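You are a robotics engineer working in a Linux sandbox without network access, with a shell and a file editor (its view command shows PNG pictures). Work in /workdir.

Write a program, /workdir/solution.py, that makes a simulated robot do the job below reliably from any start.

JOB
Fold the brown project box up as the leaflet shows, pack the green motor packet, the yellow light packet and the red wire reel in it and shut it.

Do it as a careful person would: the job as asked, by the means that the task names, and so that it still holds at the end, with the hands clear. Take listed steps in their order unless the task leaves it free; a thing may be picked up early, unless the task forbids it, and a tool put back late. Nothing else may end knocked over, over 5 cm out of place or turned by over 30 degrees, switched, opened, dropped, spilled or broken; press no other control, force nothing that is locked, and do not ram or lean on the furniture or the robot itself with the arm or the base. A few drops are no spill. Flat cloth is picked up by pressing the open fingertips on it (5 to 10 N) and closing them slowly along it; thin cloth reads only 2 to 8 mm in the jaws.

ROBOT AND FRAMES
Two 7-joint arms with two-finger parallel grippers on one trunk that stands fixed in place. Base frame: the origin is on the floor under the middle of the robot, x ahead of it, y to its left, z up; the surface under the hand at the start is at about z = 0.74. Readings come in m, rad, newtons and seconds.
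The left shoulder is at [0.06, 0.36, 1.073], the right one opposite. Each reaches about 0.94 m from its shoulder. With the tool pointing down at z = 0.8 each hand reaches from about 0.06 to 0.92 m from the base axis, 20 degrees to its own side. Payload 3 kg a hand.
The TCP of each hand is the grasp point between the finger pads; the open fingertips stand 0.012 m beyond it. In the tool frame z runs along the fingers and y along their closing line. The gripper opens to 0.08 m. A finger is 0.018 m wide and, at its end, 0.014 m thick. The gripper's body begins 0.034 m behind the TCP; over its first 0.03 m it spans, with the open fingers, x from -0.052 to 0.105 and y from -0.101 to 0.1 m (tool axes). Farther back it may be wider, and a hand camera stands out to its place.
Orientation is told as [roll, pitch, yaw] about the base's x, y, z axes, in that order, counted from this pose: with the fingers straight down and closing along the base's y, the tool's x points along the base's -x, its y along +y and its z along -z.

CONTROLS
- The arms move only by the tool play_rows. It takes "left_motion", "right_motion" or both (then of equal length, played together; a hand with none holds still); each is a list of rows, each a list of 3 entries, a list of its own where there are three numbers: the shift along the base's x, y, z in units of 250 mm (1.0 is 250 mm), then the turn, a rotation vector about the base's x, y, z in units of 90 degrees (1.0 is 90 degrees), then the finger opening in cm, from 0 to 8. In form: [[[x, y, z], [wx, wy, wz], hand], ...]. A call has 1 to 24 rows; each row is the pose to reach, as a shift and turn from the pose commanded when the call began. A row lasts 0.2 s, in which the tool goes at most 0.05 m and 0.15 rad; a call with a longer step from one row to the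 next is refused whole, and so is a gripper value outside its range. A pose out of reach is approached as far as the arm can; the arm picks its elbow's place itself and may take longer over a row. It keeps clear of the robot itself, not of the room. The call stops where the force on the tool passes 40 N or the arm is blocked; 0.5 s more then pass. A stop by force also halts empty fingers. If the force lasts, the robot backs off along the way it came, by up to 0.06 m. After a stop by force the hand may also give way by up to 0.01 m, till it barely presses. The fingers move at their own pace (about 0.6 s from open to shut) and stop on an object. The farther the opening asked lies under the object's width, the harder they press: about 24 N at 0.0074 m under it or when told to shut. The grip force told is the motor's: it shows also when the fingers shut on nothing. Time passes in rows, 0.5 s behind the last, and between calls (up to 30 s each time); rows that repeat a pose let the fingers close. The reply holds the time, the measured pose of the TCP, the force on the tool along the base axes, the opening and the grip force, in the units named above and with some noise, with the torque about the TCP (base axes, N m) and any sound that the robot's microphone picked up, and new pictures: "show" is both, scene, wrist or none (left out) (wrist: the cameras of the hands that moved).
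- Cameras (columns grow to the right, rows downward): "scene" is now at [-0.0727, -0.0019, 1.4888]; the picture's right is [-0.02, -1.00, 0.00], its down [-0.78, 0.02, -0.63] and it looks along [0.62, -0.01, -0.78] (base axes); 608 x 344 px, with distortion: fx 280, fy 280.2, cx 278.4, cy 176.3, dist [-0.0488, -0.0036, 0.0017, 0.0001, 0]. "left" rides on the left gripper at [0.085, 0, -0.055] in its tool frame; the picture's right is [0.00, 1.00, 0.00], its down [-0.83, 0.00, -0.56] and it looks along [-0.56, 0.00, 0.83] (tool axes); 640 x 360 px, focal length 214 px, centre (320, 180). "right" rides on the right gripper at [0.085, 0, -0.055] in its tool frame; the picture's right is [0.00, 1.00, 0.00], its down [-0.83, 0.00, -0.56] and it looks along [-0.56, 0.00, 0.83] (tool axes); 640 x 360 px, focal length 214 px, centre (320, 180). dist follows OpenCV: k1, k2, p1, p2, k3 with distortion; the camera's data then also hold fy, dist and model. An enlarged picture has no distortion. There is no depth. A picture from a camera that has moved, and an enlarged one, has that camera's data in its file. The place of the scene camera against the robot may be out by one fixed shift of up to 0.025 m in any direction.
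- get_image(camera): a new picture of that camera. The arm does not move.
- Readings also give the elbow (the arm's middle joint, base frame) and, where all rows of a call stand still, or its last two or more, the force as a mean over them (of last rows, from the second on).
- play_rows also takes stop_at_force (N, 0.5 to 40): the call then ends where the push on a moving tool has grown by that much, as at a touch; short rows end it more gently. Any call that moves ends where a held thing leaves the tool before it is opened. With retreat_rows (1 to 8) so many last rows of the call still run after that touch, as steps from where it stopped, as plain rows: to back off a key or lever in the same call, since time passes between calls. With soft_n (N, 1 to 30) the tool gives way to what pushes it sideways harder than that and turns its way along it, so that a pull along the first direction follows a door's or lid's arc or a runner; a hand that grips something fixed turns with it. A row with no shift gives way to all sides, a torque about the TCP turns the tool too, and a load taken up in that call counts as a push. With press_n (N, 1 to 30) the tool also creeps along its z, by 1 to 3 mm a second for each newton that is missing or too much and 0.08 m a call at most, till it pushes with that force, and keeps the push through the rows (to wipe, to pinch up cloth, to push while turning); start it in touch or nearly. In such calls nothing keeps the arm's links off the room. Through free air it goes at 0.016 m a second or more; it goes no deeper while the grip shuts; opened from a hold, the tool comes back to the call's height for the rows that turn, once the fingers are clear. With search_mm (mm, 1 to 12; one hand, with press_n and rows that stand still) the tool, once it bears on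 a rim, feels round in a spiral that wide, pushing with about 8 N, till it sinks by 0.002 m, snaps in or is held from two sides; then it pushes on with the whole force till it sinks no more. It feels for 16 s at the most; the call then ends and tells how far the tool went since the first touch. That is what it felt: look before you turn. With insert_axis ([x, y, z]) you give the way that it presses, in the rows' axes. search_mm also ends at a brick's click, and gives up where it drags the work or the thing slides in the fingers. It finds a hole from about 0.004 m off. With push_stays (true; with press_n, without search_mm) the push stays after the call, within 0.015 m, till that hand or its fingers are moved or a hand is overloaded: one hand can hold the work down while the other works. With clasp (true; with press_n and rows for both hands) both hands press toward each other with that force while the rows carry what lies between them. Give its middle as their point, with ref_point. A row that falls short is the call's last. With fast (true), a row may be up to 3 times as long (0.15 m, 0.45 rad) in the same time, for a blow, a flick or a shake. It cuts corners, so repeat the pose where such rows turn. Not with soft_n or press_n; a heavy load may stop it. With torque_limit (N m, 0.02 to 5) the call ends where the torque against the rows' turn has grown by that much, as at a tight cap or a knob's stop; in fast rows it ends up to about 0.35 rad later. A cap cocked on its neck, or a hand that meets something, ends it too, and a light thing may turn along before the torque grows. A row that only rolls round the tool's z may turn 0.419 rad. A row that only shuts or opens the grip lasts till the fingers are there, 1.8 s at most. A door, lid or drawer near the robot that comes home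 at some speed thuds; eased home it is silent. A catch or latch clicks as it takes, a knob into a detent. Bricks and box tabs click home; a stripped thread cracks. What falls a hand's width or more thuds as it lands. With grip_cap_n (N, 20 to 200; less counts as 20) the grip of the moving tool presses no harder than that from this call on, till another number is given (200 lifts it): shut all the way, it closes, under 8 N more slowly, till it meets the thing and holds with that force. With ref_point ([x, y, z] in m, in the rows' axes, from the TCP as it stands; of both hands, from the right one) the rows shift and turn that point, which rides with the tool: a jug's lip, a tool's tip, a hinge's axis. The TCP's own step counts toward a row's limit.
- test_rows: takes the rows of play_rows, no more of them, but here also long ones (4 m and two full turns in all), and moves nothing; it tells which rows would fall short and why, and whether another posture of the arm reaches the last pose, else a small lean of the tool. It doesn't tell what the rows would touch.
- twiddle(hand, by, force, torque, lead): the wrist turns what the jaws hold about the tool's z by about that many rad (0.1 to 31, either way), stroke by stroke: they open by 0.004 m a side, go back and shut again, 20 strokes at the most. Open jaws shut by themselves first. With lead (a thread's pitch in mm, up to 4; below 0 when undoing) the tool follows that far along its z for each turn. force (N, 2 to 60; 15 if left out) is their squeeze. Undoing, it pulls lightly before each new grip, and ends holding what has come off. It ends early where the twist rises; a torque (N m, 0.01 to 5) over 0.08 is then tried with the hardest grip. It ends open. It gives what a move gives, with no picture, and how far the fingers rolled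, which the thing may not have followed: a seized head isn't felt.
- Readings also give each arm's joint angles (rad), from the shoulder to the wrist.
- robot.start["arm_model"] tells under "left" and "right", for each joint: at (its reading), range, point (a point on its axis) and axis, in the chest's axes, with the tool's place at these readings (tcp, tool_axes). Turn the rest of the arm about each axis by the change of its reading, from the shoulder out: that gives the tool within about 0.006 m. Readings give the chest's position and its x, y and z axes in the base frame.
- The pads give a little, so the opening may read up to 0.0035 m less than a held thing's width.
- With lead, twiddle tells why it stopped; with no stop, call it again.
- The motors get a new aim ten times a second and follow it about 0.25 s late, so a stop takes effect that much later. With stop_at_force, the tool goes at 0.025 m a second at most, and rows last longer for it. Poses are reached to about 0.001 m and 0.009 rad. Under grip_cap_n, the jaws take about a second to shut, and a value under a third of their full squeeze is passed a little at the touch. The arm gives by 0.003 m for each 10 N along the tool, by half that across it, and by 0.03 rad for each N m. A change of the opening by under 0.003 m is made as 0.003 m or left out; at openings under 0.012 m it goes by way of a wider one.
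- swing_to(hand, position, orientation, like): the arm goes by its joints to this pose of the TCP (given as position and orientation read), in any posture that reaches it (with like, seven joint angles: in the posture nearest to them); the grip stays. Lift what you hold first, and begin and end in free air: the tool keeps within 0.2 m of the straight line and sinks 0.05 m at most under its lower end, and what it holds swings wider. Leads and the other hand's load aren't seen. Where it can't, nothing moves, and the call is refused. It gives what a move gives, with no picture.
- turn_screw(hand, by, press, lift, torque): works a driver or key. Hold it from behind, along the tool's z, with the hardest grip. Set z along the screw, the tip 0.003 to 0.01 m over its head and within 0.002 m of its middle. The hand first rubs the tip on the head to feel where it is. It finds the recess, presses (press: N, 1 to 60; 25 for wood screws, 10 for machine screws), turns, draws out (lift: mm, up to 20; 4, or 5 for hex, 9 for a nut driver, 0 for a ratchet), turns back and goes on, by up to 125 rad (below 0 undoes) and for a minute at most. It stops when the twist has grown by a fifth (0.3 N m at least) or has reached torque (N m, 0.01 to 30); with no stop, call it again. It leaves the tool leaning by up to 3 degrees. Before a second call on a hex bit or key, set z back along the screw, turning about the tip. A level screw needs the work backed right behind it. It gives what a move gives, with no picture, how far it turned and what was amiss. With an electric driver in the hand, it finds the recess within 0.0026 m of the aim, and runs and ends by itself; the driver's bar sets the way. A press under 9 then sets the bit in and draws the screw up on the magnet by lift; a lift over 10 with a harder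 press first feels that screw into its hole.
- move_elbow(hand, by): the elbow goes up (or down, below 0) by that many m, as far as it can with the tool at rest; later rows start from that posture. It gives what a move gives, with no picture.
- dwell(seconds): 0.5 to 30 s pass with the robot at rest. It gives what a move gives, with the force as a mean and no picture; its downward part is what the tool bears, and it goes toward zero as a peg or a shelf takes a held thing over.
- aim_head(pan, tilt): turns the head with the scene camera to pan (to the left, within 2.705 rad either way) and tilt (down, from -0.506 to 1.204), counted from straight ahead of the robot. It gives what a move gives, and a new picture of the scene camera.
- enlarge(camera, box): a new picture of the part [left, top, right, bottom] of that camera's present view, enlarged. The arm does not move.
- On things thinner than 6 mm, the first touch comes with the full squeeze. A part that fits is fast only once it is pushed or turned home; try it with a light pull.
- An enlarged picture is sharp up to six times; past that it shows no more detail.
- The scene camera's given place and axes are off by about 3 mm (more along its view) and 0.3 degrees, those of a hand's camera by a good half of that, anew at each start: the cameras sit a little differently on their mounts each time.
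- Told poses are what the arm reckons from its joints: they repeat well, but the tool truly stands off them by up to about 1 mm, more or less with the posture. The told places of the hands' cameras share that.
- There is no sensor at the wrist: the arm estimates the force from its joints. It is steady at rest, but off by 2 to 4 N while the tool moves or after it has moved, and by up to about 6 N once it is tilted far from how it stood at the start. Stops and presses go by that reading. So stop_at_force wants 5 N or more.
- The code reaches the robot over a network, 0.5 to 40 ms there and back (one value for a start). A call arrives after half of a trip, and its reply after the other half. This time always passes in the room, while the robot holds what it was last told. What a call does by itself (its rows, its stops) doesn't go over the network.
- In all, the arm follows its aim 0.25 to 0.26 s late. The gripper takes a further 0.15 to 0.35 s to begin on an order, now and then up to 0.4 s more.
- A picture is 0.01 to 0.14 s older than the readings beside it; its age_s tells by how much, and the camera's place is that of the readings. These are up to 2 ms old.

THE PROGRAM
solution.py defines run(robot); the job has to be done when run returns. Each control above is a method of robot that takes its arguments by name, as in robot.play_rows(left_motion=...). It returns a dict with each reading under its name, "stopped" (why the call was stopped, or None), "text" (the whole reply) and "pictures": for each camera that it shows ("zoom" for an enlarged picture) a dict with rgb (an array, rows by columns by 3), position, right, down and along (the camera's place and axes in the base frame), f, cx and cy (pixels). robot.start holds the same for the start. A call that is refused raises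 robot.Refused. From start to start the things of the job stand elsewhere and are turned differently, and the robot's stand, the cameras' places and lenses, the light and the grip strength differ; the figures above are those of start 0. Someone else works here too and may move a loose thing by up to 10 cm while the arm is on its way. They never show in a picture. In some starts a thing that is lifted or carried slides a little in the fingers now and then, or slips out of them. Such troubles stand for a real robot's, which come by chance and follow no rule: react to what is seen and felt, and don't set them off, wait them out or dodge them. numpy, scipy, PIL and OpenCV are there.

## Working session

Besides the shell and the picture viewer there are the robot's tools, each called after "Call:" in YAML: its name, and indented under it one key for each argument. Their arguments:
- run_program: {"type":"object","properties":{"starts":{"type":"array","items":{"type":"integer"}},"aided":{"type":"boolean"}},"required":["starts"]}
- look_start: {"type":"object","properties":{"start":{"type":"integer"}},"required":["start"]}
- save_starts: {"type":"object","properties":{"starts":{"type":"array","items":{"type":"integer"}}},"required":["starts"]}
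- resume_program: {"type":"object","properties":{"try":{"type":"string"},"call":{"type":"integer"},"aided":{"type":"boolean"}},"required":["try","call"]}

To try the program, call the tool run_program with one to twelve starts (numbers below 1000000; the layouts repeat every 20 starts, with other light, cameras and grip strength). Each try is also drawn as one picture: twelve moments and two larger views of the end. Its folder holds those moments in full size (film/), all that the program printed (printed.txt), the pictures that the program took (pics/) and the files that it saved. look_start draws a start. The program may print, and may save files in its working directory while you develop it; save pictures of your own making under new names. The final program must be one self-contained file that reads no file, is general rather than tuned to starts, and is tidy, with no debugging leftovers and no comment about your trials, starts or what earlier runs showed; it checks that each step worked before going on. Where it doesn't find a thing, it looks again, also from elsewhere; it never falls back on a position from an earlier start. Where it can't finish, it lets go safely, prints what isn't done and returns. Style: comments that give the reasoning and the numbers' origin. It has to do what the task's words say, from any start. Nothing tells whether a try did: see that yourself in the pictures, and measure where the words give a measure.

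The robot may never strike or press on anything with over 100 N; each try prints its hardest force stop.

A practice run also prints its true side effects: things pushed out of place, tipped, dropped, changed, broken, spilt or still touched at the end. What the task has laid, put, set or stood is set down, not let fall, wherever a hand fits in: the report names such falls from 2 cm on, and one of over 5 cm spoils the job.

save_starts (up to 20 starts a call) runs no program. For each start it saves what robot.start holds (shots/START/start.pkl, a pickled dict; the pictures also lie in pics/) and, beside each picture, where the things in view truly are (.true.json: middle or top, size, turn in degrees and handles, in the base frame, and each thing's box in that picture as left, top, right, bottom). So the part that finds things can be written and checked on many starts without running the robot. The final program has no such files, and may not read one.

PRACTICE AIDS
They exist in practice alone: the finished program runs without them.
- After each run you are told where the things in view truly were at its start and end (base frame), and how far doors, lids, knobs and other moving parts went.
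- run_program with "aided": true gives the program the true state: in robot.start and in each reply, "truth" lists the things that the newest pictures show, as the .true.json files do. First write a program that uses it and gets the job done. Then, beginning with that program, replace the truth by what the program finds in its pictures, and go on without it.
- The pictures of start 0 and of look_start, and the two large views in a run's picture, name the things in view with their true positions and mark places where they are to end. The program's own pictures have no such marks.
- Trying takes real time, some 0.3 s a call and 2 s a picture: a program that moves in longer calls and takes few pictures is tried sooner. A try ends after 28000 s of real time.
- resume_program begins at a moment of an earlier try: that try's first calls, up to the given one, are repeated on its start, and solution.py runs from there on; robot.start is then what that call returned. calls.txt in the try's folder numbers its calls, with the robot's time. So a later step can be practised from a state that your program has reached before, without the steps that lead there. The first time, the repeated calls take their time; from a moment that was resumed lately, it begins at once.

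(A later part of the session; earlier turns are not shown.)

```bash
cd /workdir; W=170 dev/lg 084 11 'pack the green' | sed 's/ l\[.*//' | grep -v '^#[0-9]* t[0-9]*     ' | head -30; W=170 dev/lg 084 12 'clear the table' 'turn the blank' | sed 's/ l\[.*//' | grep -v '^#[0-9]* t[0-9]*     ' | head -90; ls runs/084_start11/pics | tail -30 | tr '\n' ' '
```

```text
#263 t562 == pack the green motor packet
#266 t567 look box 497,-83 y-0.4 e[ 0.4 -1.3] 0.6 sh0.92 mis0  | 
#267 t567 find green f1148 533,-204 y88 h20 e[ 0.8 -0.7] -2 z10 t0
#268 t567 find green f1148 533,-203 y87 h20 e[ 0.7 -0.4] -3 z10 t0
#271 t572 find green f214 None None z10 t0
#273 t575 find green f1148 533,-204 y87 h20 e[ 0.7 -0.7] -3 z10 t0
#275 t578 find green f214 None None z10 t0
#277 t581 find green f1148 533,-203 y87 h20 e[ 0.7 -0.2] -3 z10 t0
#279 t584 find green f214 None None z10 t0
#281 t586 find green f1148 533,-203 y87 h20 e[ 0.8 -0.3] -3 z10 t0
#283 t589 find green f214 None None z10 t0
#285 t592 find green f1148 533,-203 y87 h20 e[ 1.  -0.1] -3 z10 t0
#285 t592 ! pack the green motor packet: the hand does not see the green motor packet.
#291 t598 look box 497,-83 y-0.4 e[ 0.4 -1. ] 0.6 sh0.93 mis0  | 
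#293 t600 look box 497,-83 y-0.4 e[ 0.3 -1.1] 0.6 sh0.93 mis0  | 
#294 t600 find green f1148 533,-204 y87 h20 e[ 0.7 -0.9] -3 z10 t0
#295 t600 find green f1148 533,-204 y87 h20 e[ 0.7 -0.8] -3 z10 t0
#298 t604 find green f214 None None z10 t0
#300 t607 find green f1148 533,-203 y87 h20 e[ 0.6 -0.2] -3 z10 t0
#302 t610 find green f214 None None z10 t0
#304 t613 find green f1148 533,-203 y87 h20 e[ 0.9 -0.2] -3 z10 t0
#306 t616 find green f214 None None z10 t0
#308 t619 find green f1148 533,-203 y87 h20 e[ 0.7 -0.3] -3 z10 t0
#310 t621 find green f214 None None z10 t0
#312 t624 find green f1148 533,-203 y87 h20 e[ 0.6 -0.3] -3 z10 t0
#312 t624 ! pack the green motor packet: the hand does not see the green motor packet.
#318 t630 look box 497,-83 y-0.4 e[ 0.4 -1.1] 0.6 sh0.93 mis0  | 
#326 t641 look box 497,-83 y-0.4 e[ 0.4 -1.1] 0.6 sh0.94 mis0  | 
#327 t641 find green f1148 533,-204 y87 h20 e[ 0.6 -0.7] -3 z10 t0
#328 t641 find green f1148 533,-203 y87 h20 e[ 0.7 -0.4] -3 z10 t0
#21 t24 == clear the table round the blank
#22 t24 find green f1091 380,333 y12 h20 e[2.6 0.5] 2 z10 t0
#23 t24 find green f1098 380,333 y12 h20 e[2.6 0.5] 2 z10 t0
#26 t29 find green f214 378,332 y10 h20 e[1.5 0.1] 0 z10 t0
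#32 t40 STOP row 7 (left hand): changed by as much as was asked  l -271,9,4 o37 F0,0,0 r 507,-55,230 o80 F0,0,2
#35 t42 find yellow f1249 588,304 y62 h18 e[ 1.1 -0.7] -4 z9 t0
#36 t42 find yellow f1249 588,304 y63 h18 e[ 1.2 -0.8] -3 z9 t0
#39 t48 find yellow f214 None None z9 t0
#41 t50 find yellow f1249 588,304 y63 h18 e[ 1.1 -0.7] -3 z9 t0
#43 t53 find yellow f214 None None z9 t0
#45 t55 find yellow f1249 588,304 y63 h18 e[ 1.2 -0.7] -3 z9 t0
#47 t58 find yellow f214 None None z9 t0
#49 t60 find yellow f1249 588,304 y63 h18 e[ 1.4 -0.7] -3 z9 t0
#51 t63 find yellow f214 None None z9 t0
#53 t66 find yellow f1249 588,304 y63 h18 e[ 1.2 -0.7] -3 z9 t0
#53 t66 ! clear the table round the blank: the hand does not see the yellow light packet.
#59 t73 look box 451,109 y-84.4 e[ 0.6 -0.4] -0.4 sh1.00 mis0  | 
#60 t73 find green f1146 433,381 y132 h20 e[1.6 0.1] -3 z10 t0
#61 t73 find yellow f1249 588,305 y63 h18 e[ 1.2 -0.4] -3 z9 t0
#62 t73 find yellow f1253 588,304 y62 h18 e[ 1.  -0.9] -4 z9 t0
#65 t77 find yellow f214 None None z9 t0
#67 t80 find yellow f1249 588,305 y63 h18 e[ 1.3 -0.4] -3 z9 t0
#69 t82 find yellow f214 None None z9 t0
#71 t85 find yellow f1253 588,304 y62 h18 e[ 1.2 -0.9] -4 z9 t0
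#73 t87 find yellow f214 None None z9 t0
#75 t90 find yellow f1249 588,304 y63 h18 e[ 1.2 -0.7] -3 z9 t0
#77 t92 find yellow f214 None None z9 t0
#79 t95 find yellow f1249 588,304 y63 h18 e[ 1.3 -0.6] -3 z9 t0
#79 t95 ! clear the table round the blank: the hand does not see the yellow light packet.
#85 t101 look box 451,109 y-84.4 e[ 0.6 -0.4] -0.4 sh1.00 mis0  | 
#86 t101 find green f1138 433,381 y132 h20 e[1.6 0.2] -3 z10 t0
#87 t101 find yellow f1249 588,305 y63 h18 e[ 1.2 -0.5] -3 z9 t0
#88 t101 find yellow f1253 588,304 y63 h18 e[ 1.2 -0.8] -3 z9 t0
#91 t106 find yellow f214 None None z9 t0
#93 t109 find yellow f1249 588,304 y62 h18 e[ 1.3 -0.7] -4 z9 t0
#95 t111 find yellow f214 None None z9 t0
#97 t114 find yellow f1249 588,304 y63 h18 e[ 1.2 -0.6] -3 z9 t0
#99 t116 find yellow f214 None None z9 t0
#101 t120 find yellow f1249 588,304 y62 h18 e[ 1.3 -0.7] -4 z9 t0
#103 t122 find yellow f214 588,303 y66 h18 e[ 1.2 -2.5] -0 z9 t0
#109 t133 STOP row 7 (left hand): changed by as much as was asked  l -232,187,4 o34 F-1,-1,0 r 507,-54,230 o80 F1,0,1
#112 t136 find red f1080 459,-101 y0 h20 e[-0.8  0.8] 68 z10 t0
#113 t136 find red f1080 459,-101 y-0 h20 e[-0.8  0.7] 68 z10 t0
#116 t142 find red f214 459,-102 y-0 h20 e[-0.8  0.3] 68 z10 t0
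#122 t152 STOP row 7 (right hand): changed by as much as was asked  l -288,29,230 o80 F0,0,-1 r 440,-37,5 o40 F0,-1,3
#126 t158 find green f1138 None None z10 t0
#128 t160 find green f847 None None z10 t0
#129 t160 find green f874 None None z10 t0
#130 t160 find green f793 None None z10 t0
#131 t160 find green f981 None None z10 t0
#132 t160 find green f1001 None None z10 t0
#133 t160 find green f928 None None z10 t0
#134 t160 find green f732 None None z10 t0
#135 t160 find green f754 None None z10 t0
#136 t160 find green f677 None None z10 t0
#136 t160 ! clear the table round the blank: the green motor packet is not to be seen.
#142 t166 look box 451,109 y-84.4 e[ 0.6 -0.4] -0.4 sh1.00 mis0  | 
#144 t168 find green f847 431,378 y127 h20 e[-0.2 -2.5] -8 z10 t0
#145 t168 find yellow f1273 612,353 y5 h18 e[-0.4 -7.7] 50 z9 t0
#146 t168 find red f1007 462,-333 y10 h20 e[ 1.8 -1.4] -57 z10 t0
#148 t170 find green f1138 433,381 y130 h20 e[ 2.2 -0.1] -5 z10 t0
#149 t170 find yellow f1274 612,354 y6 h18 e[ 0.2 -7.3] 51 z9 t0
#150 t170 find red f1007 462,-333 y10 h20 e[ 1.7 -1.3] -57 z10 t0
#150 t170 == turn the blank
422_scene.json 422_scene.png 423_zoom.json 423_zoom.png 424_zoom.json 424_zoom.png 426_zoom.json 426_zoom.png 427_zoom.json 427_zoom.png 428_zoom.json 428_zoom.png 431_right.json 431_right.png 433_zoom.json 433_zoom.png 435_right.json 435_right.png 437_zoom.json 437_zoom.png 439_right.json 439_right.png 441_zoom.json 441_zoom.png 443_right.json 443_right.png 445_zoom.json 445_zoom.png 449_zoom.json 449_zoom.png 
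```

```bash
cd /workdir && ls runs/084_start12/pics | grep png | head -70 | tr '\n' ' '; echo; ls runs/084_start11/pics | grep right.png | tr '\n' ' '; cat dev/mont.py; grep -n "" runs/084_start12/calls.txt | sed -n '36,42p;124,146p' | tr '\n' ' '
```

```text
000_left.png 000_right.png 000_scene.png 002_scene.png 003_zoom.png 004_zoom.png 007_left.png 008_right.png 012_left.png 013_right.png 016_zoom.png 017_scene.png 019_zoom.png 021_zoom.png 023_zoom.png 024_zoom.png 025_zoom.png 030_left.png 041_zoom.png 042_zoom.png 046_left.png 048_zoom.png 051_left.png 053_zoom.png 056_left.png 058_zoom.png 061_left.png 063_zoom.png 068_scene.png 069_zoom.png 070_zoom.png 071_zoom.png 072_zoom.png 073_zoom.png 076_left.png 079_zoom.png 081_left.png 083_zoom.png 086_left.png 088_zoom.png 091_left.png 094_zoom.png 099_scene.png 100_zoom.png 101_zoom.png 102_zoom.png 103_zoom.png 104_zoom.png 107_left.png 110_zoom.png 112_left.png 114_zoom.png 117_left.png 119_zoom.png 121_left.png 132_zoom.png 133_zoom.png 137_right.png 149_zoom.png 151_zoom.png 152_zoom.png 153_zoom.png 154_zoom.png 155_zoom.png 156_zoom.png 157_zoom.png 158_zoom.png 159_zoom.png 164_scene.png 165_zoom.png 
000_right.png 008_right.png 013_right.png 047_right.png 314_right.png 319_right.png 323_right.png 327_right.png 342_right.png 346_right.png 350_right.png 354_right.png 376_right.png 380_right.png 384_right.png 388_right.png 404_right.png 408_right.png 412_right.png 416_right.png 431_right.png 435_right.png 439_right.png 443_right.png import sys, glob, os
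from PIL import Image, ImageDraw
# usage: mont.py run_number cols [scale] names...   (names may be globs; default: all pngs saved by program)
run=sorted(glob.glob(f'/workdir/runs/{int(sys.argv[1]):03d}_*'))[-1]
cols=int(sys.argv[2]); sc=float(sys.argv[3])
fs=[]
for n in sys.argv[4:] or ['*']:
    fs+=[f for f in sorted(glob.glob(f'{run}/{n}.png')) if not f.endswith('film.png')]
ims=[Image.open(f).convert('RGB') for f in fs]
W,H=int(ims[0].size[0]*sc),int(ims[0].size[1]*sc)
rows=(len(ims)+cols-1)//cols
o=Image.new('RGB',(cols*W,rows*H))
for i,(m,f) in enumerate(zip(ims,fs)):
    m=m.resize((W,H),Image.LANCZOS).point(lambda v:int(255*(v/255)**0.8)); ImageDraw.Draw(m).text((4,4),os.path.basename(f)[:-4],fill=(255,255,0))
    o.paste(m,((i%cols)*W,(i//cols)*H))
o.save('/workdir/pics/m.png'); print(run,len(ims),o.size)
36:36 42.6 s enlarge 37:37 44.2 s play_rows 38:38 47.5 s play_rows 39:39 47.6 s get_image 40:40 50.4 s play_rows 41:41 50.4 s enlarge 42:42 52.6 s play_rows 124:124 155.1 s play_rows 125:125 158.4 s play_rows 126:126 158.4 s enlarge 127:127 160.0 s play_rows 128:128 160.1 s enlarge 129:129 160.1 s enlarge 130:130 160.2 s enlarge 131:131 160.2 s enlarge 132:132 160.3 s enlarge 133:133 160.3 s enlarge 134:134 160.4 s enlarge 135:135 160.4 s enlarge 136:136 160.5 s enlarge 137:137 162.7 s play_rows 138:138 164.8 s play_rows 139:139 166.3 s play_rows 140:140 166.4 s get_image 141:141 166.7 s enlarge 142:142 166.8 s enlarge 143:143 168.4 s play_rows 144:144 168.4 s enlarge 145:145 168.5 s enlarge 146:146 168.5 s enlarge 
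```

```bash
cd /workdir && python3 - <<'EOF'
from PIL import Image
fs=['runs/084_start11/pics/314_right.png','runs/084_start12/pics/046_left.png','runs/084_start12/pics/149_zoom.png','runs/084_start12/pics/121_left.png']
o=Image.new('RGB',(1280,720))
for i,f in enumerate(fs): o.paste(Image.open(f).convert('RGB').resize((640,360)),((i%2)*640,(i//2)*360))
o.save('pics/m.png')
EOF
```

```text
(no output)
```

View /workdir/pics/m.png

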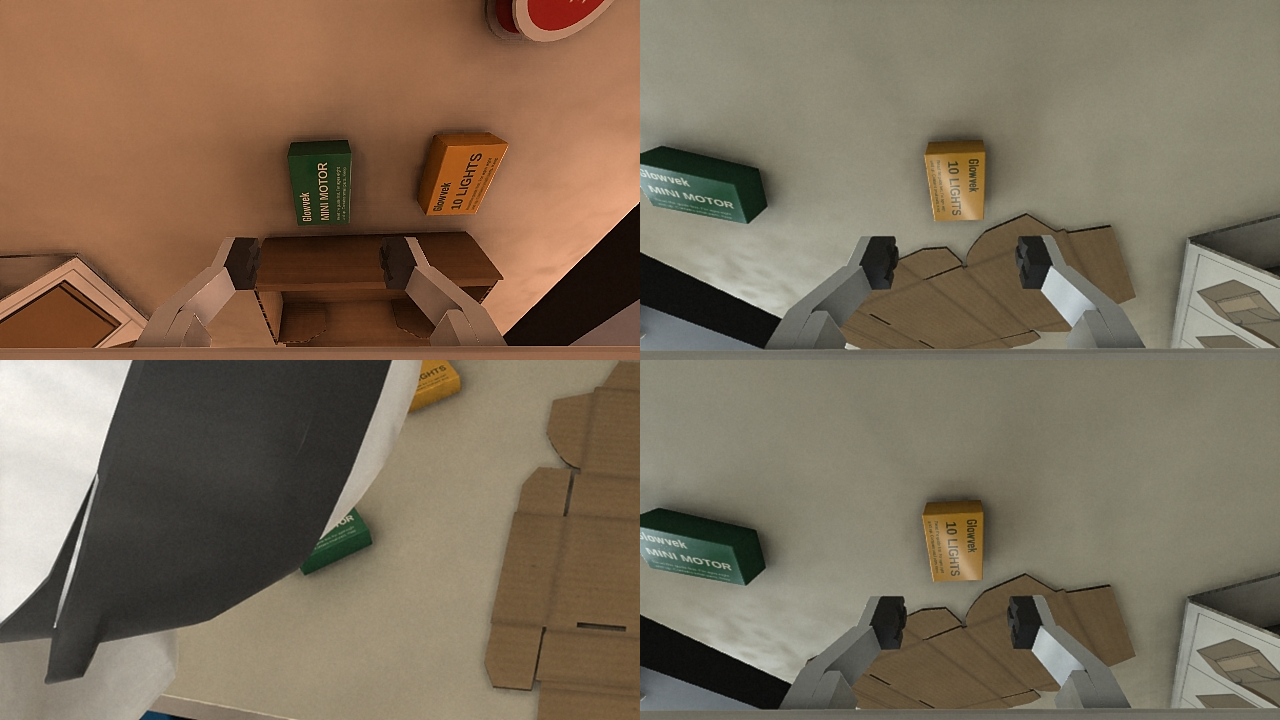

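```bash
cd /workdir; ls; wc -l src/*; cat src/a_base* src/b_view* src/d_find*
```

```text
dev
pics
runs
shots
solution.py
src
start0
   96 src/a_base.py
   50 src/b_view.py
  141 src/c_model.py
  212 src/d_find.py
  156 src/e_arms.py
  178 src/f_bench.py
  359 src/g_fold.py
  264 src/h_job.py
 1456 total
"""Folds the project box, packs the two packets and the reel in it and shuts it.

Lengths are in mm and angles in degrees. The box frame has its origin on the table under the
middle of the box's floor, X along the front wall, Y toward the lid and Z up. The blank is first
turned so that its lid lies to the robot's left: then one hand can hold it down while the other
folds. Card springs back to about 0.6 of the angle that it was held at, so every flap that has
to stand by itself is bent well past its place and held there for a while.
"""
import re
from collections import namedtuple
from contextlib import suppress
from functools import partial

import cv2
import numpy as np
from scipy import ndimage
from scipy.spatial.transform import Rotation

TABLE = 740.0       # the table's height as given; the fingers feel for it where a mm matters


class Upset(Exception):
    """A move was stopped, or something is not where it was taken to be: look again and retry."""


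class GiveUp(Exception):
    """The job cannot be carried on."""


# ---------------------------------------------------------------- geometry

def sind(a):
    return np.sin(np.radians(a))


def cosd(a):
    return np.cos(np.radians(a))


def unit(a):
    return np.array([cosd(a), sind(a)])


def wrap(a, middle=0.0):
    return (a - middle + 180) % 360 - 180 + middle


def finer(path, parts):
    """The path with each leg cut into so many parts."""
    return [row for a, b in zip(path, path[1:]) for row in np.linspace(a, b, parts, endpoint=False)] + [path[-1]]


def matrix(rotvec):
    return Rotation.from_rotvec(rotvec).as_matrix()


def rotvec(R):
    return Rotation.from_matrix(R).as_rotvec()


def about(axis, a):
    return matrix(np.radians(a) * np.eye(3)['xyz'.index(axis)])


DOWN = np.diag([-1.0, 1.0, -1.0])   # the tool's axes at orientation zero
Pose = namedtuple('Pose', 'p R o')  # point between the fingertips, tool axes, opening


def moved(q, x=0.0, y=0.0, z=0.0):
    return q._replace(p=q.p + [x, y, z])


class Frame:
    """An upright frame on the table."""

    def __init__(self, x, y, yaw):
        self.c = np.array([x, y, TABLE])
        self.yaw = wrap(yaw)
        self.R = about('z', yaw)

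    def point(self, x, y, z=0.0):
        return self.c + self.R @ [x, y, z]

    def place(self, points):
        return self.c + points @ self.R.T

    def local(self, points):
        return (points - self.c) @ self.R

    def pose(self, x, y, z, heading, o=0.0, lx=0.0, ly=0.0, ref=(0.0, 0.0)):
        """A hand pointing down, turned to `heading`, its wrist leaning by lx toward X and by ly
        toward Y. The fingertip point that lies `ref` (along X, Y) off their middle is at x, y, z."""
        lean = self.R @ about('x', -ly) @ about('y', lx)
        return Pose(self.point(x, y, z) - lean @ [*ref, 0.0], lean @ about('z', heading) @ DOWN, o)


# ---------------------------------------------------------------- pictures

class View:
    """A picture with its camera. `fix` corrects the camera's mount: a shift and a turn (rad) in
    its own axes."""

    def __init__(self, picture, fix):
        self.picture, self.fix = picture, fix
        self.rgb = picture['rgb'].astype(np.float32)
        self.axes = np.array([picture['right'], picture['down'], picture['along']])
        self.place = 1000 * np.array(picture['position'])
        # Ratios of the channels don't change with shade, and a colour cast only shifts their logs.
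        red, green, blue = np.log(cv2.GaussianBlur(self.rgb, (0, 0), 0.8) + 4).transpose(2, 0, 1)
        self.hue = np.dstack([red - green, green - blue])
        self.brown = red - blue
        self.light = np.log(self.rgb.mean(2) + 4)

    def project(self, points, fix=None):
        fix = self.fix if fix is None else fix
        d = ((points - self.place) @ self.axes.T - fix[:3]) @ matrix(fix[3:])
        xy = d[..., :2] / np.maximum(d[..., 2:], 1.0)
        k1, k2, p1, p2, _ = self.picture.get('dist', np.zeros(5))
        x, y = np.moveaxis(np.clip(xy, -2, 2), -1, 0)
        r2 = x * x + y * y
        xy = xy * (1 + k1 * r2 + k2 * r2 * r2)[..., None] + np.stack(
            [2 * p1 * x * y + p2 * (r2 + 2 * x * x), p1 * (r2 + 2 * y * y) + 2 * p2 * x * y], -1)
        return self.picture['f'] * xy + [self.picture['cx'] - 0.5, self.picture['cy'] - 0.5]

    def on_plane(self, uv, z):
        """The point at height z that shows at this pixel."""
        eye = self.place + self.fix[:3] @ self.axes
        to_base = matrix(self.fix[3:]).T @ self.axes
        aim = np.zeros(2)
        for _ in range(5):
            aim += (uv - self.project(eye + 500 * np.r_[aim, 1] @ to_base)) / self.picture['f']
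        ray = np.r_[aim, 1] @ to_base
        return eye + ray * (z - eye[2]) / min(ray[2], -1e-3)

    def scale(self, point):
        """Pixels per mm at that point."""
        return self.picture['f'] / max((point - self.place) @ self.axes[2], 30.0)

    @staticmethod
    def sample(image, uv):
        """The image at these pixels, nan outside it."""
        if image.ndim == 3:
            return np.stack([View.sample(layer, uv) for layer in image.transpose(2, 0, 1)], -1)
        return ndimage.map_coordinates(image, [uv[..., 1], uv[..., 0]], order=1, cval=np.nan)


# ---------------------------------------------------------------- finding things

# Hues are log(red / green) and log(green / blue). The card's is given against the table's.
CARD_HUE = np.array([0.15, 0.18])
MIDDLE = 44.0       # Y of the flat blank's middle


def card_and_table(hue):
    """Where hues, counted from the table's, are those of card and of bare table. Card that lies
    in the shade of card is up to twice as brown; the robot is grey, so less brown than the table."""
    brown = hue @ CARD_HUE / (CARD_HUE @ CARD_HUE)
    off = abs(hue @ [CARD_HUE[1], -CARD_HUE[0]]) / np.linalg.norm(CARD_HUE)
    return (brown > 0.5) & (brown < 2.4) & (off < 0.1), (abs(brown) < 0.27) & (off < 0.05), brown < -0.35


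class BoxView:
    """A picture of the box, to be held against the model."""

    def __init__(self, view, table_hue):
        self.view = view
        self.card, self.bare, robot = card_and_table(view.hue - table_hue)
        self.patches = ndimage.label(self.card)[0]
        self.brown = np.where(ndimage.binary_opening(robot), np.nan, view.brown)
        self.cut = self.brown - view.light / 2      # cut edges are both browner and darker than faces
        self.plain = np.minimum(self.brown, (table_hue + CARD_HUE).sum())       # without the dark seams

    def misfit(self, frame, angles, slack=0):
        """The area (mm2) where card shows in place of table or table in place of card, leaving out
        what lies within `slack` pixels of the model's outline. Brown that hangs together with
        nothing in that outline, as the leaflet's drawings, is not the box's."""
        cover = silhouette(self.view, box_solids(frame, angles))
        kernel = np.ones((2 * slack + 1,) * 2, np.uint8)
        ours = np.bincount(self.patches[self.card & (cover > 0)], minlength=self.patches.max() + 1) > 0
        wrong = self.bare & (cv2.erode(cover, kernel) > 0) | ours[self.patches] & (cv2.dilate(cover, kernel) == 0)
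        return wrong.sum() / self.view.scale(frame.c) ** 2

    def cut_edges(self, frame, angles, name):
        """The length (mm) over which that panel's edges lie on lines that look like cut edges."""
        total, scale = 0.0, self.view.scale(frame.c)
        uv = self.view.project(box_solids(frame, angles)[list(PANELS).index(name)].reshape(2, -1, 3).mean(0))
        for a, b in zip(uv, np.roll(uv, -1, 0)):
            length = np.linalg.norm(b - a)
            pieces = int(length / scale / 8)      # the flutes make a dash every 8 mm or so
            if pieces:
                line = np.linspace(a, b, 8 * pieces).reshape(pieces, 8, 2)
                normal = (b - a)[::-1] * [1, -1] / length
                left, on, right = (View.sample(self.cut, line + 3.2 * scale * d * normal).mean(1) for d in (-1, 0, 1))
                total += 8 * np.nansum(np.clip((on - np.maximum(left, right)) / 0.2, 0, 1))
        return total

    def crease(self, frame, angles, name):
        """The angles with that crease's fitted anew. The lid's direction shows much better than the
        back wall's, so it is kept while that is tried."""
        def turned(angle):
            lid = angles.get('lid', 0) + (angles.get(name, 0) - angle) * (name == 'back wall')
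            return {**angles, 'lid': lid, name: angle}

        def fit(angle):
            # Where a panel shows only by its edge, the angle that was expected wins a near tie.
            score = -self.misfit(frame, turned(angle)) / 10 - 0.15 * abs(angle - angles.get(name, 0))
            # Once the lid is down, the seams round it would pass for its edges.
            return score + (self.cut_edges(frame, turned(angle), name) if angles.get('lid', 0) < 70 else 0)
        rough = max(np.arange(-14 if name.endswith(' ear') else 0, 126, 2.0), key=fit)
        return turned(max(rough + np.arange(-1.5, 2, 0.5), key=fit))

    def place(self, frame, angles, loose, reaches):
        """The box's frame, with the `loose` creases left some play, and the share of its outline that fits."""
        def shape(x):
            return box_solids(Frame(*x[:3]), {**angles, **dict(zip(loose, x[3:]))})
        x, share = align([(self.view, self.plain if reaches[0] > 5 else self.brown, lambda x: self.view.fix)], shape,
                         [*frame.c[:2], frame.yaw, *map(angles.get, loose)],
                         [reaches[0], reaches[0], reaches[0] / 2] + [3] * len(loose), reaches)
        return Frame(*x[:3]), share[0]


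class TopView:
    """The table as seen from straight above, with rows along x and columns along y."""
    STEP = 4.0

    def __init__(self, view):
        x, y = np.meshgrid(np.arange(120, 1100, self.STEP), np.arange(-700, 700, self.STEP), indexing='ij')
        self.xy, self.eye = np.dstack([x, y]), view.place
        uv = view.project(np.dstack([x, y, np.full_like(x, TABLE)]))
        hue = np.nan_to_num(view.sample(view.hue, uv), nan=9.0)
        light = np.nan_to_num(view.sample(ndimage.gaussian_filter(view.light, 1), uv))
        # Most of what lies in front of the robot is bare table, so the commonest hue is its hue.
        ahead = (abs(x - 570) < 200) & (abs(y) < 380)
        self.table_hue = np.median(hue[ahead], 0)
        for _ in range(6):
            like = np.linalg.norm(hue - self.table_hue, axis=2) < 0.07
            self.table_hue = hue[like & ahead].mean(0)
        self.card = card_and_table(hue - self.table_hue)[0]
        # The floor has the table's hue but little more than half its brightness.
        self.bare = card_and_table(ndimage.gaussian_filter(hue - self.table_hue, (1, 1, 0)))[1] & (
            light > np.median(light[like & ahead]) - 0.3)

    def cell(self, point):
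        cell = np.round((np.asarray(point)[..., :2] - self.xy[0, 0]) / self.STEP).astype(int)
        return np.clip(cell, 0, np.array(self.card.shape) - 1)

    def cover(self, frame, angles):
        """The cells that the box hides from the camera."""
        mask = np.zeros(self.card.shape, np.uint8)
        for corners in box_solids(frame, angles):
            shadow = self.eye + (corners - self.eye) * (TABLE - self.eye[2]) / (corners[:, 2:] - self.eye[2])
            cv2.fillConvexPoly(mask, cv2.convexHull(self.cell(shadow)[:, ::-1].astype(np.int32)), 1)
        return mask > 0

    def box(self, angles, near):
        """The box's rough place, by matching the shape that it would show at `near`, and the share
        of that shape that matches."""
        best, half = (0.0, None), 62
        row, column = self.cell(near)
        card = np.pad(self.card, half).astype(np.float32)
        for yaw in range(0, 360, 5):
            shift = about('z', yaw)[:2, 1] * MIDDLE
            mask = np.pad(self.cover(Frame(*(self.xy[row, column] - shift), yaw), angles), half)
            mask = mask[row:row + 2 * half + 1, column:column + 2 * half + 1]
            pattern = 2.0 * mask - ndimage.binary_dilation(mask, iterations=5)
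            score = cv2.matchTemplate(card, pattern.astype(np.float32), cv2.TM_CCORR) / mask.sum()
            if score.max() > best[0]:
                best = (score.max(), Frame(*(self.xy[np.unravel_index(score.argmax(), score.shape)] - shift), yaw))
        return best[::-1]

    def room(self, frame, spots):
        """The x of the table's front edge and, for each cell, how far it is from the other edges
        and from all but the job's things (below zero: how far within them)."""
        ours = self.cover(frame, {})
        for spot in spots:
            ours |= np.linalg.norm(self.xy - spot[:2], axis=2) < 45
        table = ndimage.binary_opening(self.bare, iterations=2)
        # The things' shadows count as table too.
        parts, _ = ndimage.label(table | ndimage.binary_dilation(ours, iterations=4))
        free = parts == parts[tuple(self.cell(frame.c))]
        edge = ((free & table).sum(1) > 200 / self.STEP).argmax()
        free[:edge + 4] = True
        free = ndimage.binary_closing(np.pad(free, 2, 'edge'), iterations=2)[2:-2, 2:-2]
        # The table's front face and its rounded edge show as the first 20 mm.
        return self.xy[edge, 0, 0] + 20, self.STEP * (ndimage.distance_transform_edt(free) - ndimage.distance_transform_edt(~free))


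# A thing's pixels are those whose hue, weighed by `tint`, passes `least`: about halfway between its
# own and those of card and table. The slots keep 4 mm between things, fingers and walls.
Item = namedtuple('Item', 'name size tint least slot')
ITEMS = (Item('green motor packet', (58, 38, 20), (-1.0, 0.0), 0.15, (37, -13)),
         Item('yellow light packet', (55, 36, 18), (-0.3, 1.0), 0.5, (-37, -13)),
         Item('red wire reel', (42, 42, 20), (1.0, -0.6), 0.27, (0, 32)))
Found = namedtuple('Found', 'frame size')       # the frame's X runs along the thing's length


def item_solid(frame, size, floor):
    if size[0] == size[1]:
        # Only the reel's label and wire are red; its white flanges stand 3 mm beyond them.
        outline = (size[0] / 2 - 3) * unit(np.arange(0, 360, 30)).T
    else:
        outline = whole((size[0] / 2, -size[1] / 2), (size[0] / 2, size[1] / 2))
    return frame.place(slab(outline, size[2]) + [0, 0, floor])


def overlap(a, b):
    """Shared area over joint area of two convex outlines."""
    a, b = (cv2.convexHull(np.float32(points)) for points in (a, b))
    shared = cv2.intersectConvexConvex(a, b)[0]
    return shared / max(cv2.contourArea(a) + cv2.contourArea(b) - shared, 1.0)


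def find_item(view, item, near, within, floor=0.0):
    """The thing of that colour and shape that lies within this distance of `near`, or None."""
    tints = {other: view.hue @ np.float32(other.tint) - other.least for other in ITEMS}
    tint = tints[item]
    # Near black, hues are mere grain; and blue would pass for green.
    mask = (tint > 0) & (tint == np.max(list(tints.values()), 0)) & (view.light > 2.6) & (view.hue[..., 1] > -0.12)
    gap = max(1, round(3 * view.scale(near)))           # bridges the lettering
    parts, _ = ndimage.label(ndimage.binary_dilation(ndimage.binary_opening(mask), iterations=gap))
    length, width, height = item.size
    lying = [item.size] if length == width else [item.size, (length, height, width)]
    best = (0.6, None)
    for k, window in enumerate(ndimage.find_objects(parts), 1):
        pixels = np.argwhere(mask[window] & (parts[window] == k))[:, ::-1] + [window[1].start, window[0].start]
        if len(pixels) < 15 or pixels.min() < 2 or (pixels + 2 >= mask.shape[::-1]).any():
            continue
        hull = cv2.convexHull(np.float32(pixels))[:, 0]
        middle = (hull.min(0) + hull.max(0)) / 2
        for size in lying:
            place = view.on_plane(middle, TABLE + floor + size[2] / 2)
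            if np.linalg.norm((place - near)[:2]) > within:
                continue
            for yaw in range(0, 180, 10):
                frame = Frame(*place[:2], yaw)
                # A packet is taken to stand on its side only where that fits clearly better.
                score = overlap(hull, view.project(item_solid(frame, size, floor))) - 0.08 * (size != item.size)
                if score > best[0]:
                    best = (score, Found(frame, size))
    if best[1] is None:
        return None
    frame, size = best[1]
    x, _ = align([(view, tint, lambda x: view.fix)], lambda x: [item_solid(Frame(*x), size, floor)],
                 [*frame.c[:2], frame.yaw], (3, 3, 8), (4, 3, 2), 0.2)
    return Found(Frame(*x), size)


def drift(before, after, solid, reach=24):
    """By how many mm the lettering on this solid has moved from one picture to the next."""
    a, b = (np.tanh(30 * (ndimage.gaussian_filter(view.light, 1) - ndimage.gaussian_filter(view.light, 2.5)))
            for view in (before, after))
    inside = ndimage.binary_erosion(silhouette(before, [solid]), iterations=4)
    rows, columns = ndimage.find_objects(inside.astype(int))[0]
    window = np.pad(b, reach)[rows.start:rows.stop + 2 * reach, columns.start:columns.stop + 2 * reach]
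    score = cv2.matchTemplate(window, (a * inside)[rows, columns], cv2.TM_CCORR)
    return np.linalg.norm(np.subtract(np.unravel_index(score.argmax(), score.shape), reach)) / before.scale(solid.mean(0))
```

```bash
cd /workdir; cat src/h_job*
```

```text
# ---------------------------------------------------------------- the job

SWEEP = 262         # the turning blank reaches 207 from its middle, a packet 35 from its own; 20 to spare
# The fingertips' heights. A thing may slip out, and must then fall by less than 50 mm.
GRIP = 4            # over the underside of a thing that they hold
LOW = 38            # for carrying over the other things, which are 20 high, even if it slides by 14
OVER_WALL = 53      # for carrying over the walls, which are 45.5 high


class Job(Folder):
    def __init__(self, robot):
        super().__init__(robot)
        self.top = self.edge = self.room = self.work = None
        self.load = None                # (hand, the thing that it holds, its pose where it took it)

    def floor(self, point):
        """The height of what a thing lies on there: the box's floor or the table."""
        return 3.0 * np.all(abs(self.box.local(point)[:2]) < [89, 56])

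    def spot(self, item):
        """Finds the thing with the scene camera: where it last was, or else anywhere on the table."""
        def seek(near, within):
            self.found[item] = find_item(self.close_up(near[None], within), item, near, 1.6 * within, self.floor(near))
            return self.found[item]
        if self.found.get(item) and seek(self.found[item].frame.c, 140):
            return self.found[item]
        self.stand_back()
        for x, y in ((x, y) for x in (0, 250, -200) for y in (0, 300, -300)):
            if seek(self.box.point(0, MIDDLE) + [x, y, 0], 190):
                return self.found[item]
        raise Upset(f'the {item.name} is not to be seen')

    def survey(self, number):
        self.find_box()
        self.calibrate()
        self.top = TopView(self.picture('scene'))
        self.edge, self.room = self.top.room(self.box, [self.spot(item).frame.c for item in ITEMS])
        # The hands reach out to these lines round the blank, whose floor has to lie well on the table.
        lines = np.vstack([[0, MIDDLE] + 245 * unit(np.linspace(-40, 50, 12)).T]
                          + [np.linspace((-60, y), (110, y), 12) for y in (-270, 330)])
        places = self.top.xy[(self.top.xy[..., 0] > self.edge + 120) & (abs(self.top.xy[..., 1] + 50) < 100)]
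        room = self.room[tuple(np.moveaxis(self.top.cell(places[:, None] + lines), -1, 0))].min(1)
        # From the arm model: the wrists' places for the near wing, the far wing and the near side, and
        # how far from its shoulder a wrist has to be for the arm neither to meet itself nor to be stretched.
        near_wing, far_wing, near_side = (np.linalg.norm(places + wrist - SHOULDER * [1, side], axis=1)
                                          for wrist, side in (((-210, 235), 1), ((225, 190), 1), ((-155, -32), -1)))
        wanting = np.maximum([300 - near_wing, far_wing - 735, 320 - near_side, 8 - room, 25 - room], 0)
        # All else being equal, both arms work most at ease round x = 525 and y = -50.
        cost = [3, 3, 2, 6, 1] @ wanting + np.linalg.norm((places - [525, -50]) * [0.2, 0.1], axis=1)
        self.work = Frame(*places[cost.argmin()], 0)
        return True

    def out_of_the_way(self, xy, spare=0):
        """Whether these places are clear of the blank as it slides to its work place and turns."""
        return np.all([np.linalg.norm(xy - frame.point(0, MIDDLE)[:2], axis=-1) > SWEEP + spare
                       for frame in (self.box, self.work)], 0)

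    def free_place(self, item, hand, near, allowed):
        """The allowed place on the table nearest to `near` where that hand can set the thing down."""
        xy = self.top.xy
        cost = np.linalg.norm(xy - near[:2], axis=2) + 1000 * ~allowed
        # The hand needs more room behind a thing than beside it: the leaflet stands high.
        cost += 20 * np.maximum(50 - np.minimum(self.room, np.roll(self.room, -20, 0)), 0)
        cost += 20 * np.maximum(self.edge + 45 - xy[..., 0], 0)
        # Pointing down, a hand reaches from 370 to 750 mm from its shoulder with ease.
        cost += 20 * np.maximum(abs(np.linalg.norm(xy - SHOULDER * [1, SIDE[hand]], axis=2) - 560) - 190, 0)
        for other in set(ITEMS) - {item}:
            cost += 20 * np.maximum(90 - np.linalg.norm(xy - self.found[other].frame.c[:2], axis=2), 0)
        return xy[np.unravel_index(cost.argmin(), cost.shape)]

    def lower(self, hand, q):
        """Goes straight down onto q, feeling its way. Returns by how much it was stopped short."""
        height = self.arms.aim[hand].p[2] - q.p[2]
        touched = self.arms.move(hand, [moved(q, z=z) for z in np.linspace(height, 0, 2 + int(height / 5))[1:]], stop_at_force=8)
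        return self.arms.pose(hand).p[2] - q.p[2] if touched else 0

    def grip(self, item, hand, number):
        """Takes the thing across its width, low down: it may slide by 10 mm and still be held."""
        found = self.spot(item)
        self.stand_back(OTHER[hand])

        def over(z):
            # Of the two ways round, the one is taken that has the camera away from the other hand.
            turn = wrap(2 * found.frame.yaw, ACROSS[hand]) / 2 if found.size[0] > found.size[1] else ACROSS[hand]
            floor = self.floor(found.frame.c)
            return Frame(*found.frame.c[:2], turn).pose(0, 0, floor + z, 0, found.size[1] + (9 if floor else 22 - 4 * number))
        # Someone may move the thing while the hand is on its way, so it looks till nothing has changed.
        for _ in range(4):
            if np.linalg.norm(found.frame.c[:2] - SHOULDER * [1, SIDE[hand]]) > 820:
                raise Upset(f'the {item.name} is out of reach')
            self.arms.travel(70, **{hand: over(62)})
            seen, before = find_item(self.picture(hand), item, found.frame.c, 150, self.floor(found.frame.c)), found
            if not seen:
                self.stand_back(hand)
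            found = self.found[item] = seen or self.spot(item)
            if seen and np.linalg.norm(found.frame.c - before.frame.c) < 12:
                break
        else:
            raise Upset(f'the hand does not see the {item.name}')
        self.arms.move(hand, [over(55)] + [over(found.size[2] + 8)] * (not self.floor(found.frame.c)))
        if self.lower(hand, over(GRIP)) > 4:
            raise Upset(f'the fingers came down on the {item.name}')
        for _ in range(2):
            self.arms.move(hand, [self.arms.aim[hand]._replace(o=0)])
        if not -6 < self.arms.pose(hand).o - found.size[1] < 4:
            raise Upset(f'the fingers missed the {item.name}')
        self.load = hand, item, self.arms.aim[hand]

    def lift_toward(self, goal):
        """Starts the load on its way to a goal in or beyond the box. It stays low till the walls are
        within 50 mm, and is then seen not to have slid, or it would catch on them."""
        hand, item, q = self.load
        before, (frame, size) = self.picture(hand), self.found[item]
        way = np.linspace(q.p, goal.p)
        near = np.all(abs(self.box.local(way)[:, :2]) < [139, 106], 1).argmax()
        self.arms.travel(LOW, **{hand: Pose(np.r_[way[near, :2], TABLE + OVER_WALL], goal.R if near else q.R, 0)})
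        if drift(before, self.picture(hand), item_solid(frame, size, self.floor(q.p))) > 4:
            raise Upset('the thing has slid in the fingers')

    def set_down(self, q, high):
        """Takes the load to q, with the fingertips `high` over the table, lets go of it there and rises."""
        hand = self.load[0]
        self.arms.travel(high, **{hand: moved(q, z=TABLE + high - q.p[2])})
        # A thing that has slid touches early, but by less than the fingers' hold on it.
        if self.lower(hand, moved(q, z=-0.5)) > 16:
            raise Upset('something is in the way')
        self.unload()
        q = self.arms.aim[hand]._replace(o=self.arms.pose(hand).o + 7)
        self.arms.move(hand, [q])
        self.arms.move(hand, [q] + [moved(q, z=z) for z in (5, 20, 55)])

    def unload(self):
        """The thing is to be sought under the hand from now on."""
        (hand, item, _), self.load = self.load, None
        self.found[item] = self.found[item]._replace(frame=Frame(*self.arms.pose(hand).p[:2], 0))

    def let_go(self):
        """What a hand still holds is first put back where it was taken; it may well hang lower by now."""
        if self.load and self.arms.pose(self.load[0]).o > 10:
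            with suppress(Upset):
                self.set_down(self.load[2], OVER_WALL + 4)
        if self.load:
            self.unload()
        super().let_go()

    def make_room(self, number):
        for item in ITEMS:
            if not self.out_of_the_way(self.spot(item).frame.c[:2]):
                hand = 'left' if self.found[item].frame.c[1] > self.box.point(0, MIDDLE)[1] else 'right'
                self.grip(item, hand, number)
                place = self.free_place(item, hand, self.found[item].frame.c, self.out_of_the_way(self.top.xy, 10))
                self.set_down(Frame(*place, 0).pose(0, 0, GRIP, ACROSS[hand] / 2), LOW)
        self.stand_back()
        return all(self.out_of_the_way(self.spot(item).frame.c[:2]) for item in ITEMS)

    def turn_blank(self, number):
        """Turns and slides the blank to its work place, squeezed between the backs of two fingers."""
        def hands(slid, turned, x, z):
            yaw = (1 - turned) * self.box.yaw
            middle = slid * self.work.point(0, MIDDLE) + (1 - slid) * self.box.point(0, MIDDLE)
            frame = Frame(*(middle - MIDDLE * about('z', yaw)[:, 1])[:2], yaw)
            return {hand: frame.pose(side * way * (x + BACK), 25 + 10 * side, z, ACROSS[hand], ly=12 * side, ref=(0, HALF * side))
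                    for hand, side in SIDE.items()}

        def eased(steps):
            """Shares from 0 to 1 that set off and end gently, so that the arms keep in step."""
            return (1 - cosd(np.linspace(0, 180, 3 + int(steps))[1:])) / 2

        def play(rows):
            self.arms.play({hand: [hands(*row)[hand] for row in rows] for hand in SIDE})
        self.look()
        way = 1 if self.box.yaw > 0 else -1
        self.arms.travel(90, **hands(0, 0, 143, 20))
        self.look()
        # The sides' edges lie at 131.5. Pressed in by 3.5 mm each and raised a little, they don't slip.
        low = CLEAR[number % len(CLEAR)]
        play([(0, 0, 143, 8), (0, 0, 143, 3), (0, 0, 139, low + 1)] + [(0, 0, x, low) for x in (135, 132, 130, 128)])
        # It slides first, so that the corners sweep where there is room.
        distance = np.linalg.norm(self.box.point(0, MIDDLE) - self.work.point(0, MIDDLE))
        play([(0, 0, 128, 2), (0, 0, 128, 4)] + [(share, 0, 128, 4) for share in eased(distance / 10)])
        play([(1, share, 128, 4) for share in eased(abs(self.box.yaw) / 5)])
        play([(1, 1, x, z) for x, z in ((128, 2.5), (128, 1.5), (132, 1.5), (138, 2.5), (138, 70))])
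        self.box = self.work
        self.step_aside(*SIDE)
        self.look()
        return abs(self.box.yaw) < 7 and np.linalg.norm(self.box.c - self.work.c) < 12 + 4 * number

    def in_front(self, xy, spare=0):
        """Whether these places lie before the front wall, with room for the right hand's fingers."""
        return (xy - self.box.c[:2]) @ self.box.R[:2, 1] < -95 - spare

    def bring_round(self, number):
        """Once the lid is up it bars the left hand's way, so all things go to the right one's side."""
        self.release()
        for item in ITEMS:
            if not self.in_front(self.spot(item).frame.c[:2]):
                self.grip(item, 'left', number)
                place = self.free_place(item, 'left', self.box.point(item.slot[0], -120), self.in_front(self.top.xy, 20))
                goal = Frame(*place, 0).pose(0, 0, GRIP, ACROSS['left'])
                self.lift_toward(goal)
                self.set_down(goal, OVER_WALL)
                self.step_aside('left')
        self.step_aside('right')
        self.look()
        return all(self.in_front(self.spot(item).frame.c[:2]) for item in ITEMS)

    def packed(self, item, slack):
        """Whether the thing lies flat in its slot."""
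        self.step_aside('right')
        self.look()
        frame, size = self.spot(item)
        return size == item.size and np.linalg.norm(frame.c - self.box.point(*item.slot)) < slack

    def pack(self, item, number):
        self.release()
        if not self.packed(item, 7 + 3 * number):
            self.grip(item, 'right', number)
            self.lift_toward(self.box.pose(*item.slot, 0, ACROSS['right']))
            self.look()
            self.set_down(self.box.pose(*item.slot, 3 + GRIP, ACROSS['right']), OVER_WALL)
            return self.packed(item, 7 + 3 * number)
        return True

    def check_packing(self, number):
        return all(self.floor(self.spot(item).frame.c) or self.pack(item, number) for item in ITEMS)

    def steps(self):
        """(what, step, the creases that it moves), in the leaflet's order."""
        yield 'find the blank and the things', self.survey
        yield 'clear the table round the blank', self.make_room
        yield 'turn the blank', self.turn_blank
        for end in (1, -1):
            yield f'fold the {END[end]}side', partial(self.fold_side, end), END[end] + 'side'
        for end in END:
            yield f'fold the {END[end]}front ear', partial(self.fold_ear, end, -1), END[end] + 'side', END[end] + 'front ear'
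        yield 'raise the front wall', self.raise_front_wall, 'front wall'
        yield 'lock the front wall', self.roll_front_wall, 'front wall', 'wall top', 'inner wall'
        for end in END:
            yield f'fold the {END[end]}back ear', partial(self.fold_ear, end, 1), END[end] + 'back ear'
        yield 'bring the things round to the front', self.bring_round
        yield 'raise the back wall', self.raise_back_wall, 'lid', 'back wall'
        for end in END:
            yield f'fold the {END[end]}wing', partial(self.fold_wing, end), 'lid', 'back wall', END[end] + 'wing'
        yield 'fold the flap', self.fold_flap, 'lid', 'back wall', 'flap'
        for item in ITEMS:
            yield f'pack the {item.name}', partial(self.pack, item)
        yield 'see that all is packed', self.check_packing
        yield 'shut the box', self.shut, 'lid', 'back wall'


def run(robot):
    job = Job(robot)
    steps = list(job.steps())
    try:
        while steps:
            job.attempt(*steps[0])
            steps.pop(0)
    except GiveUp:
        print('Not done: ' + '; '.join(step[0] for step in steps) + '.')
        job.let_go()
    try:
        job.stand_back()
    except Upset as trouble:
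        print(f'The hands could not stand back: {trouble}.')
```

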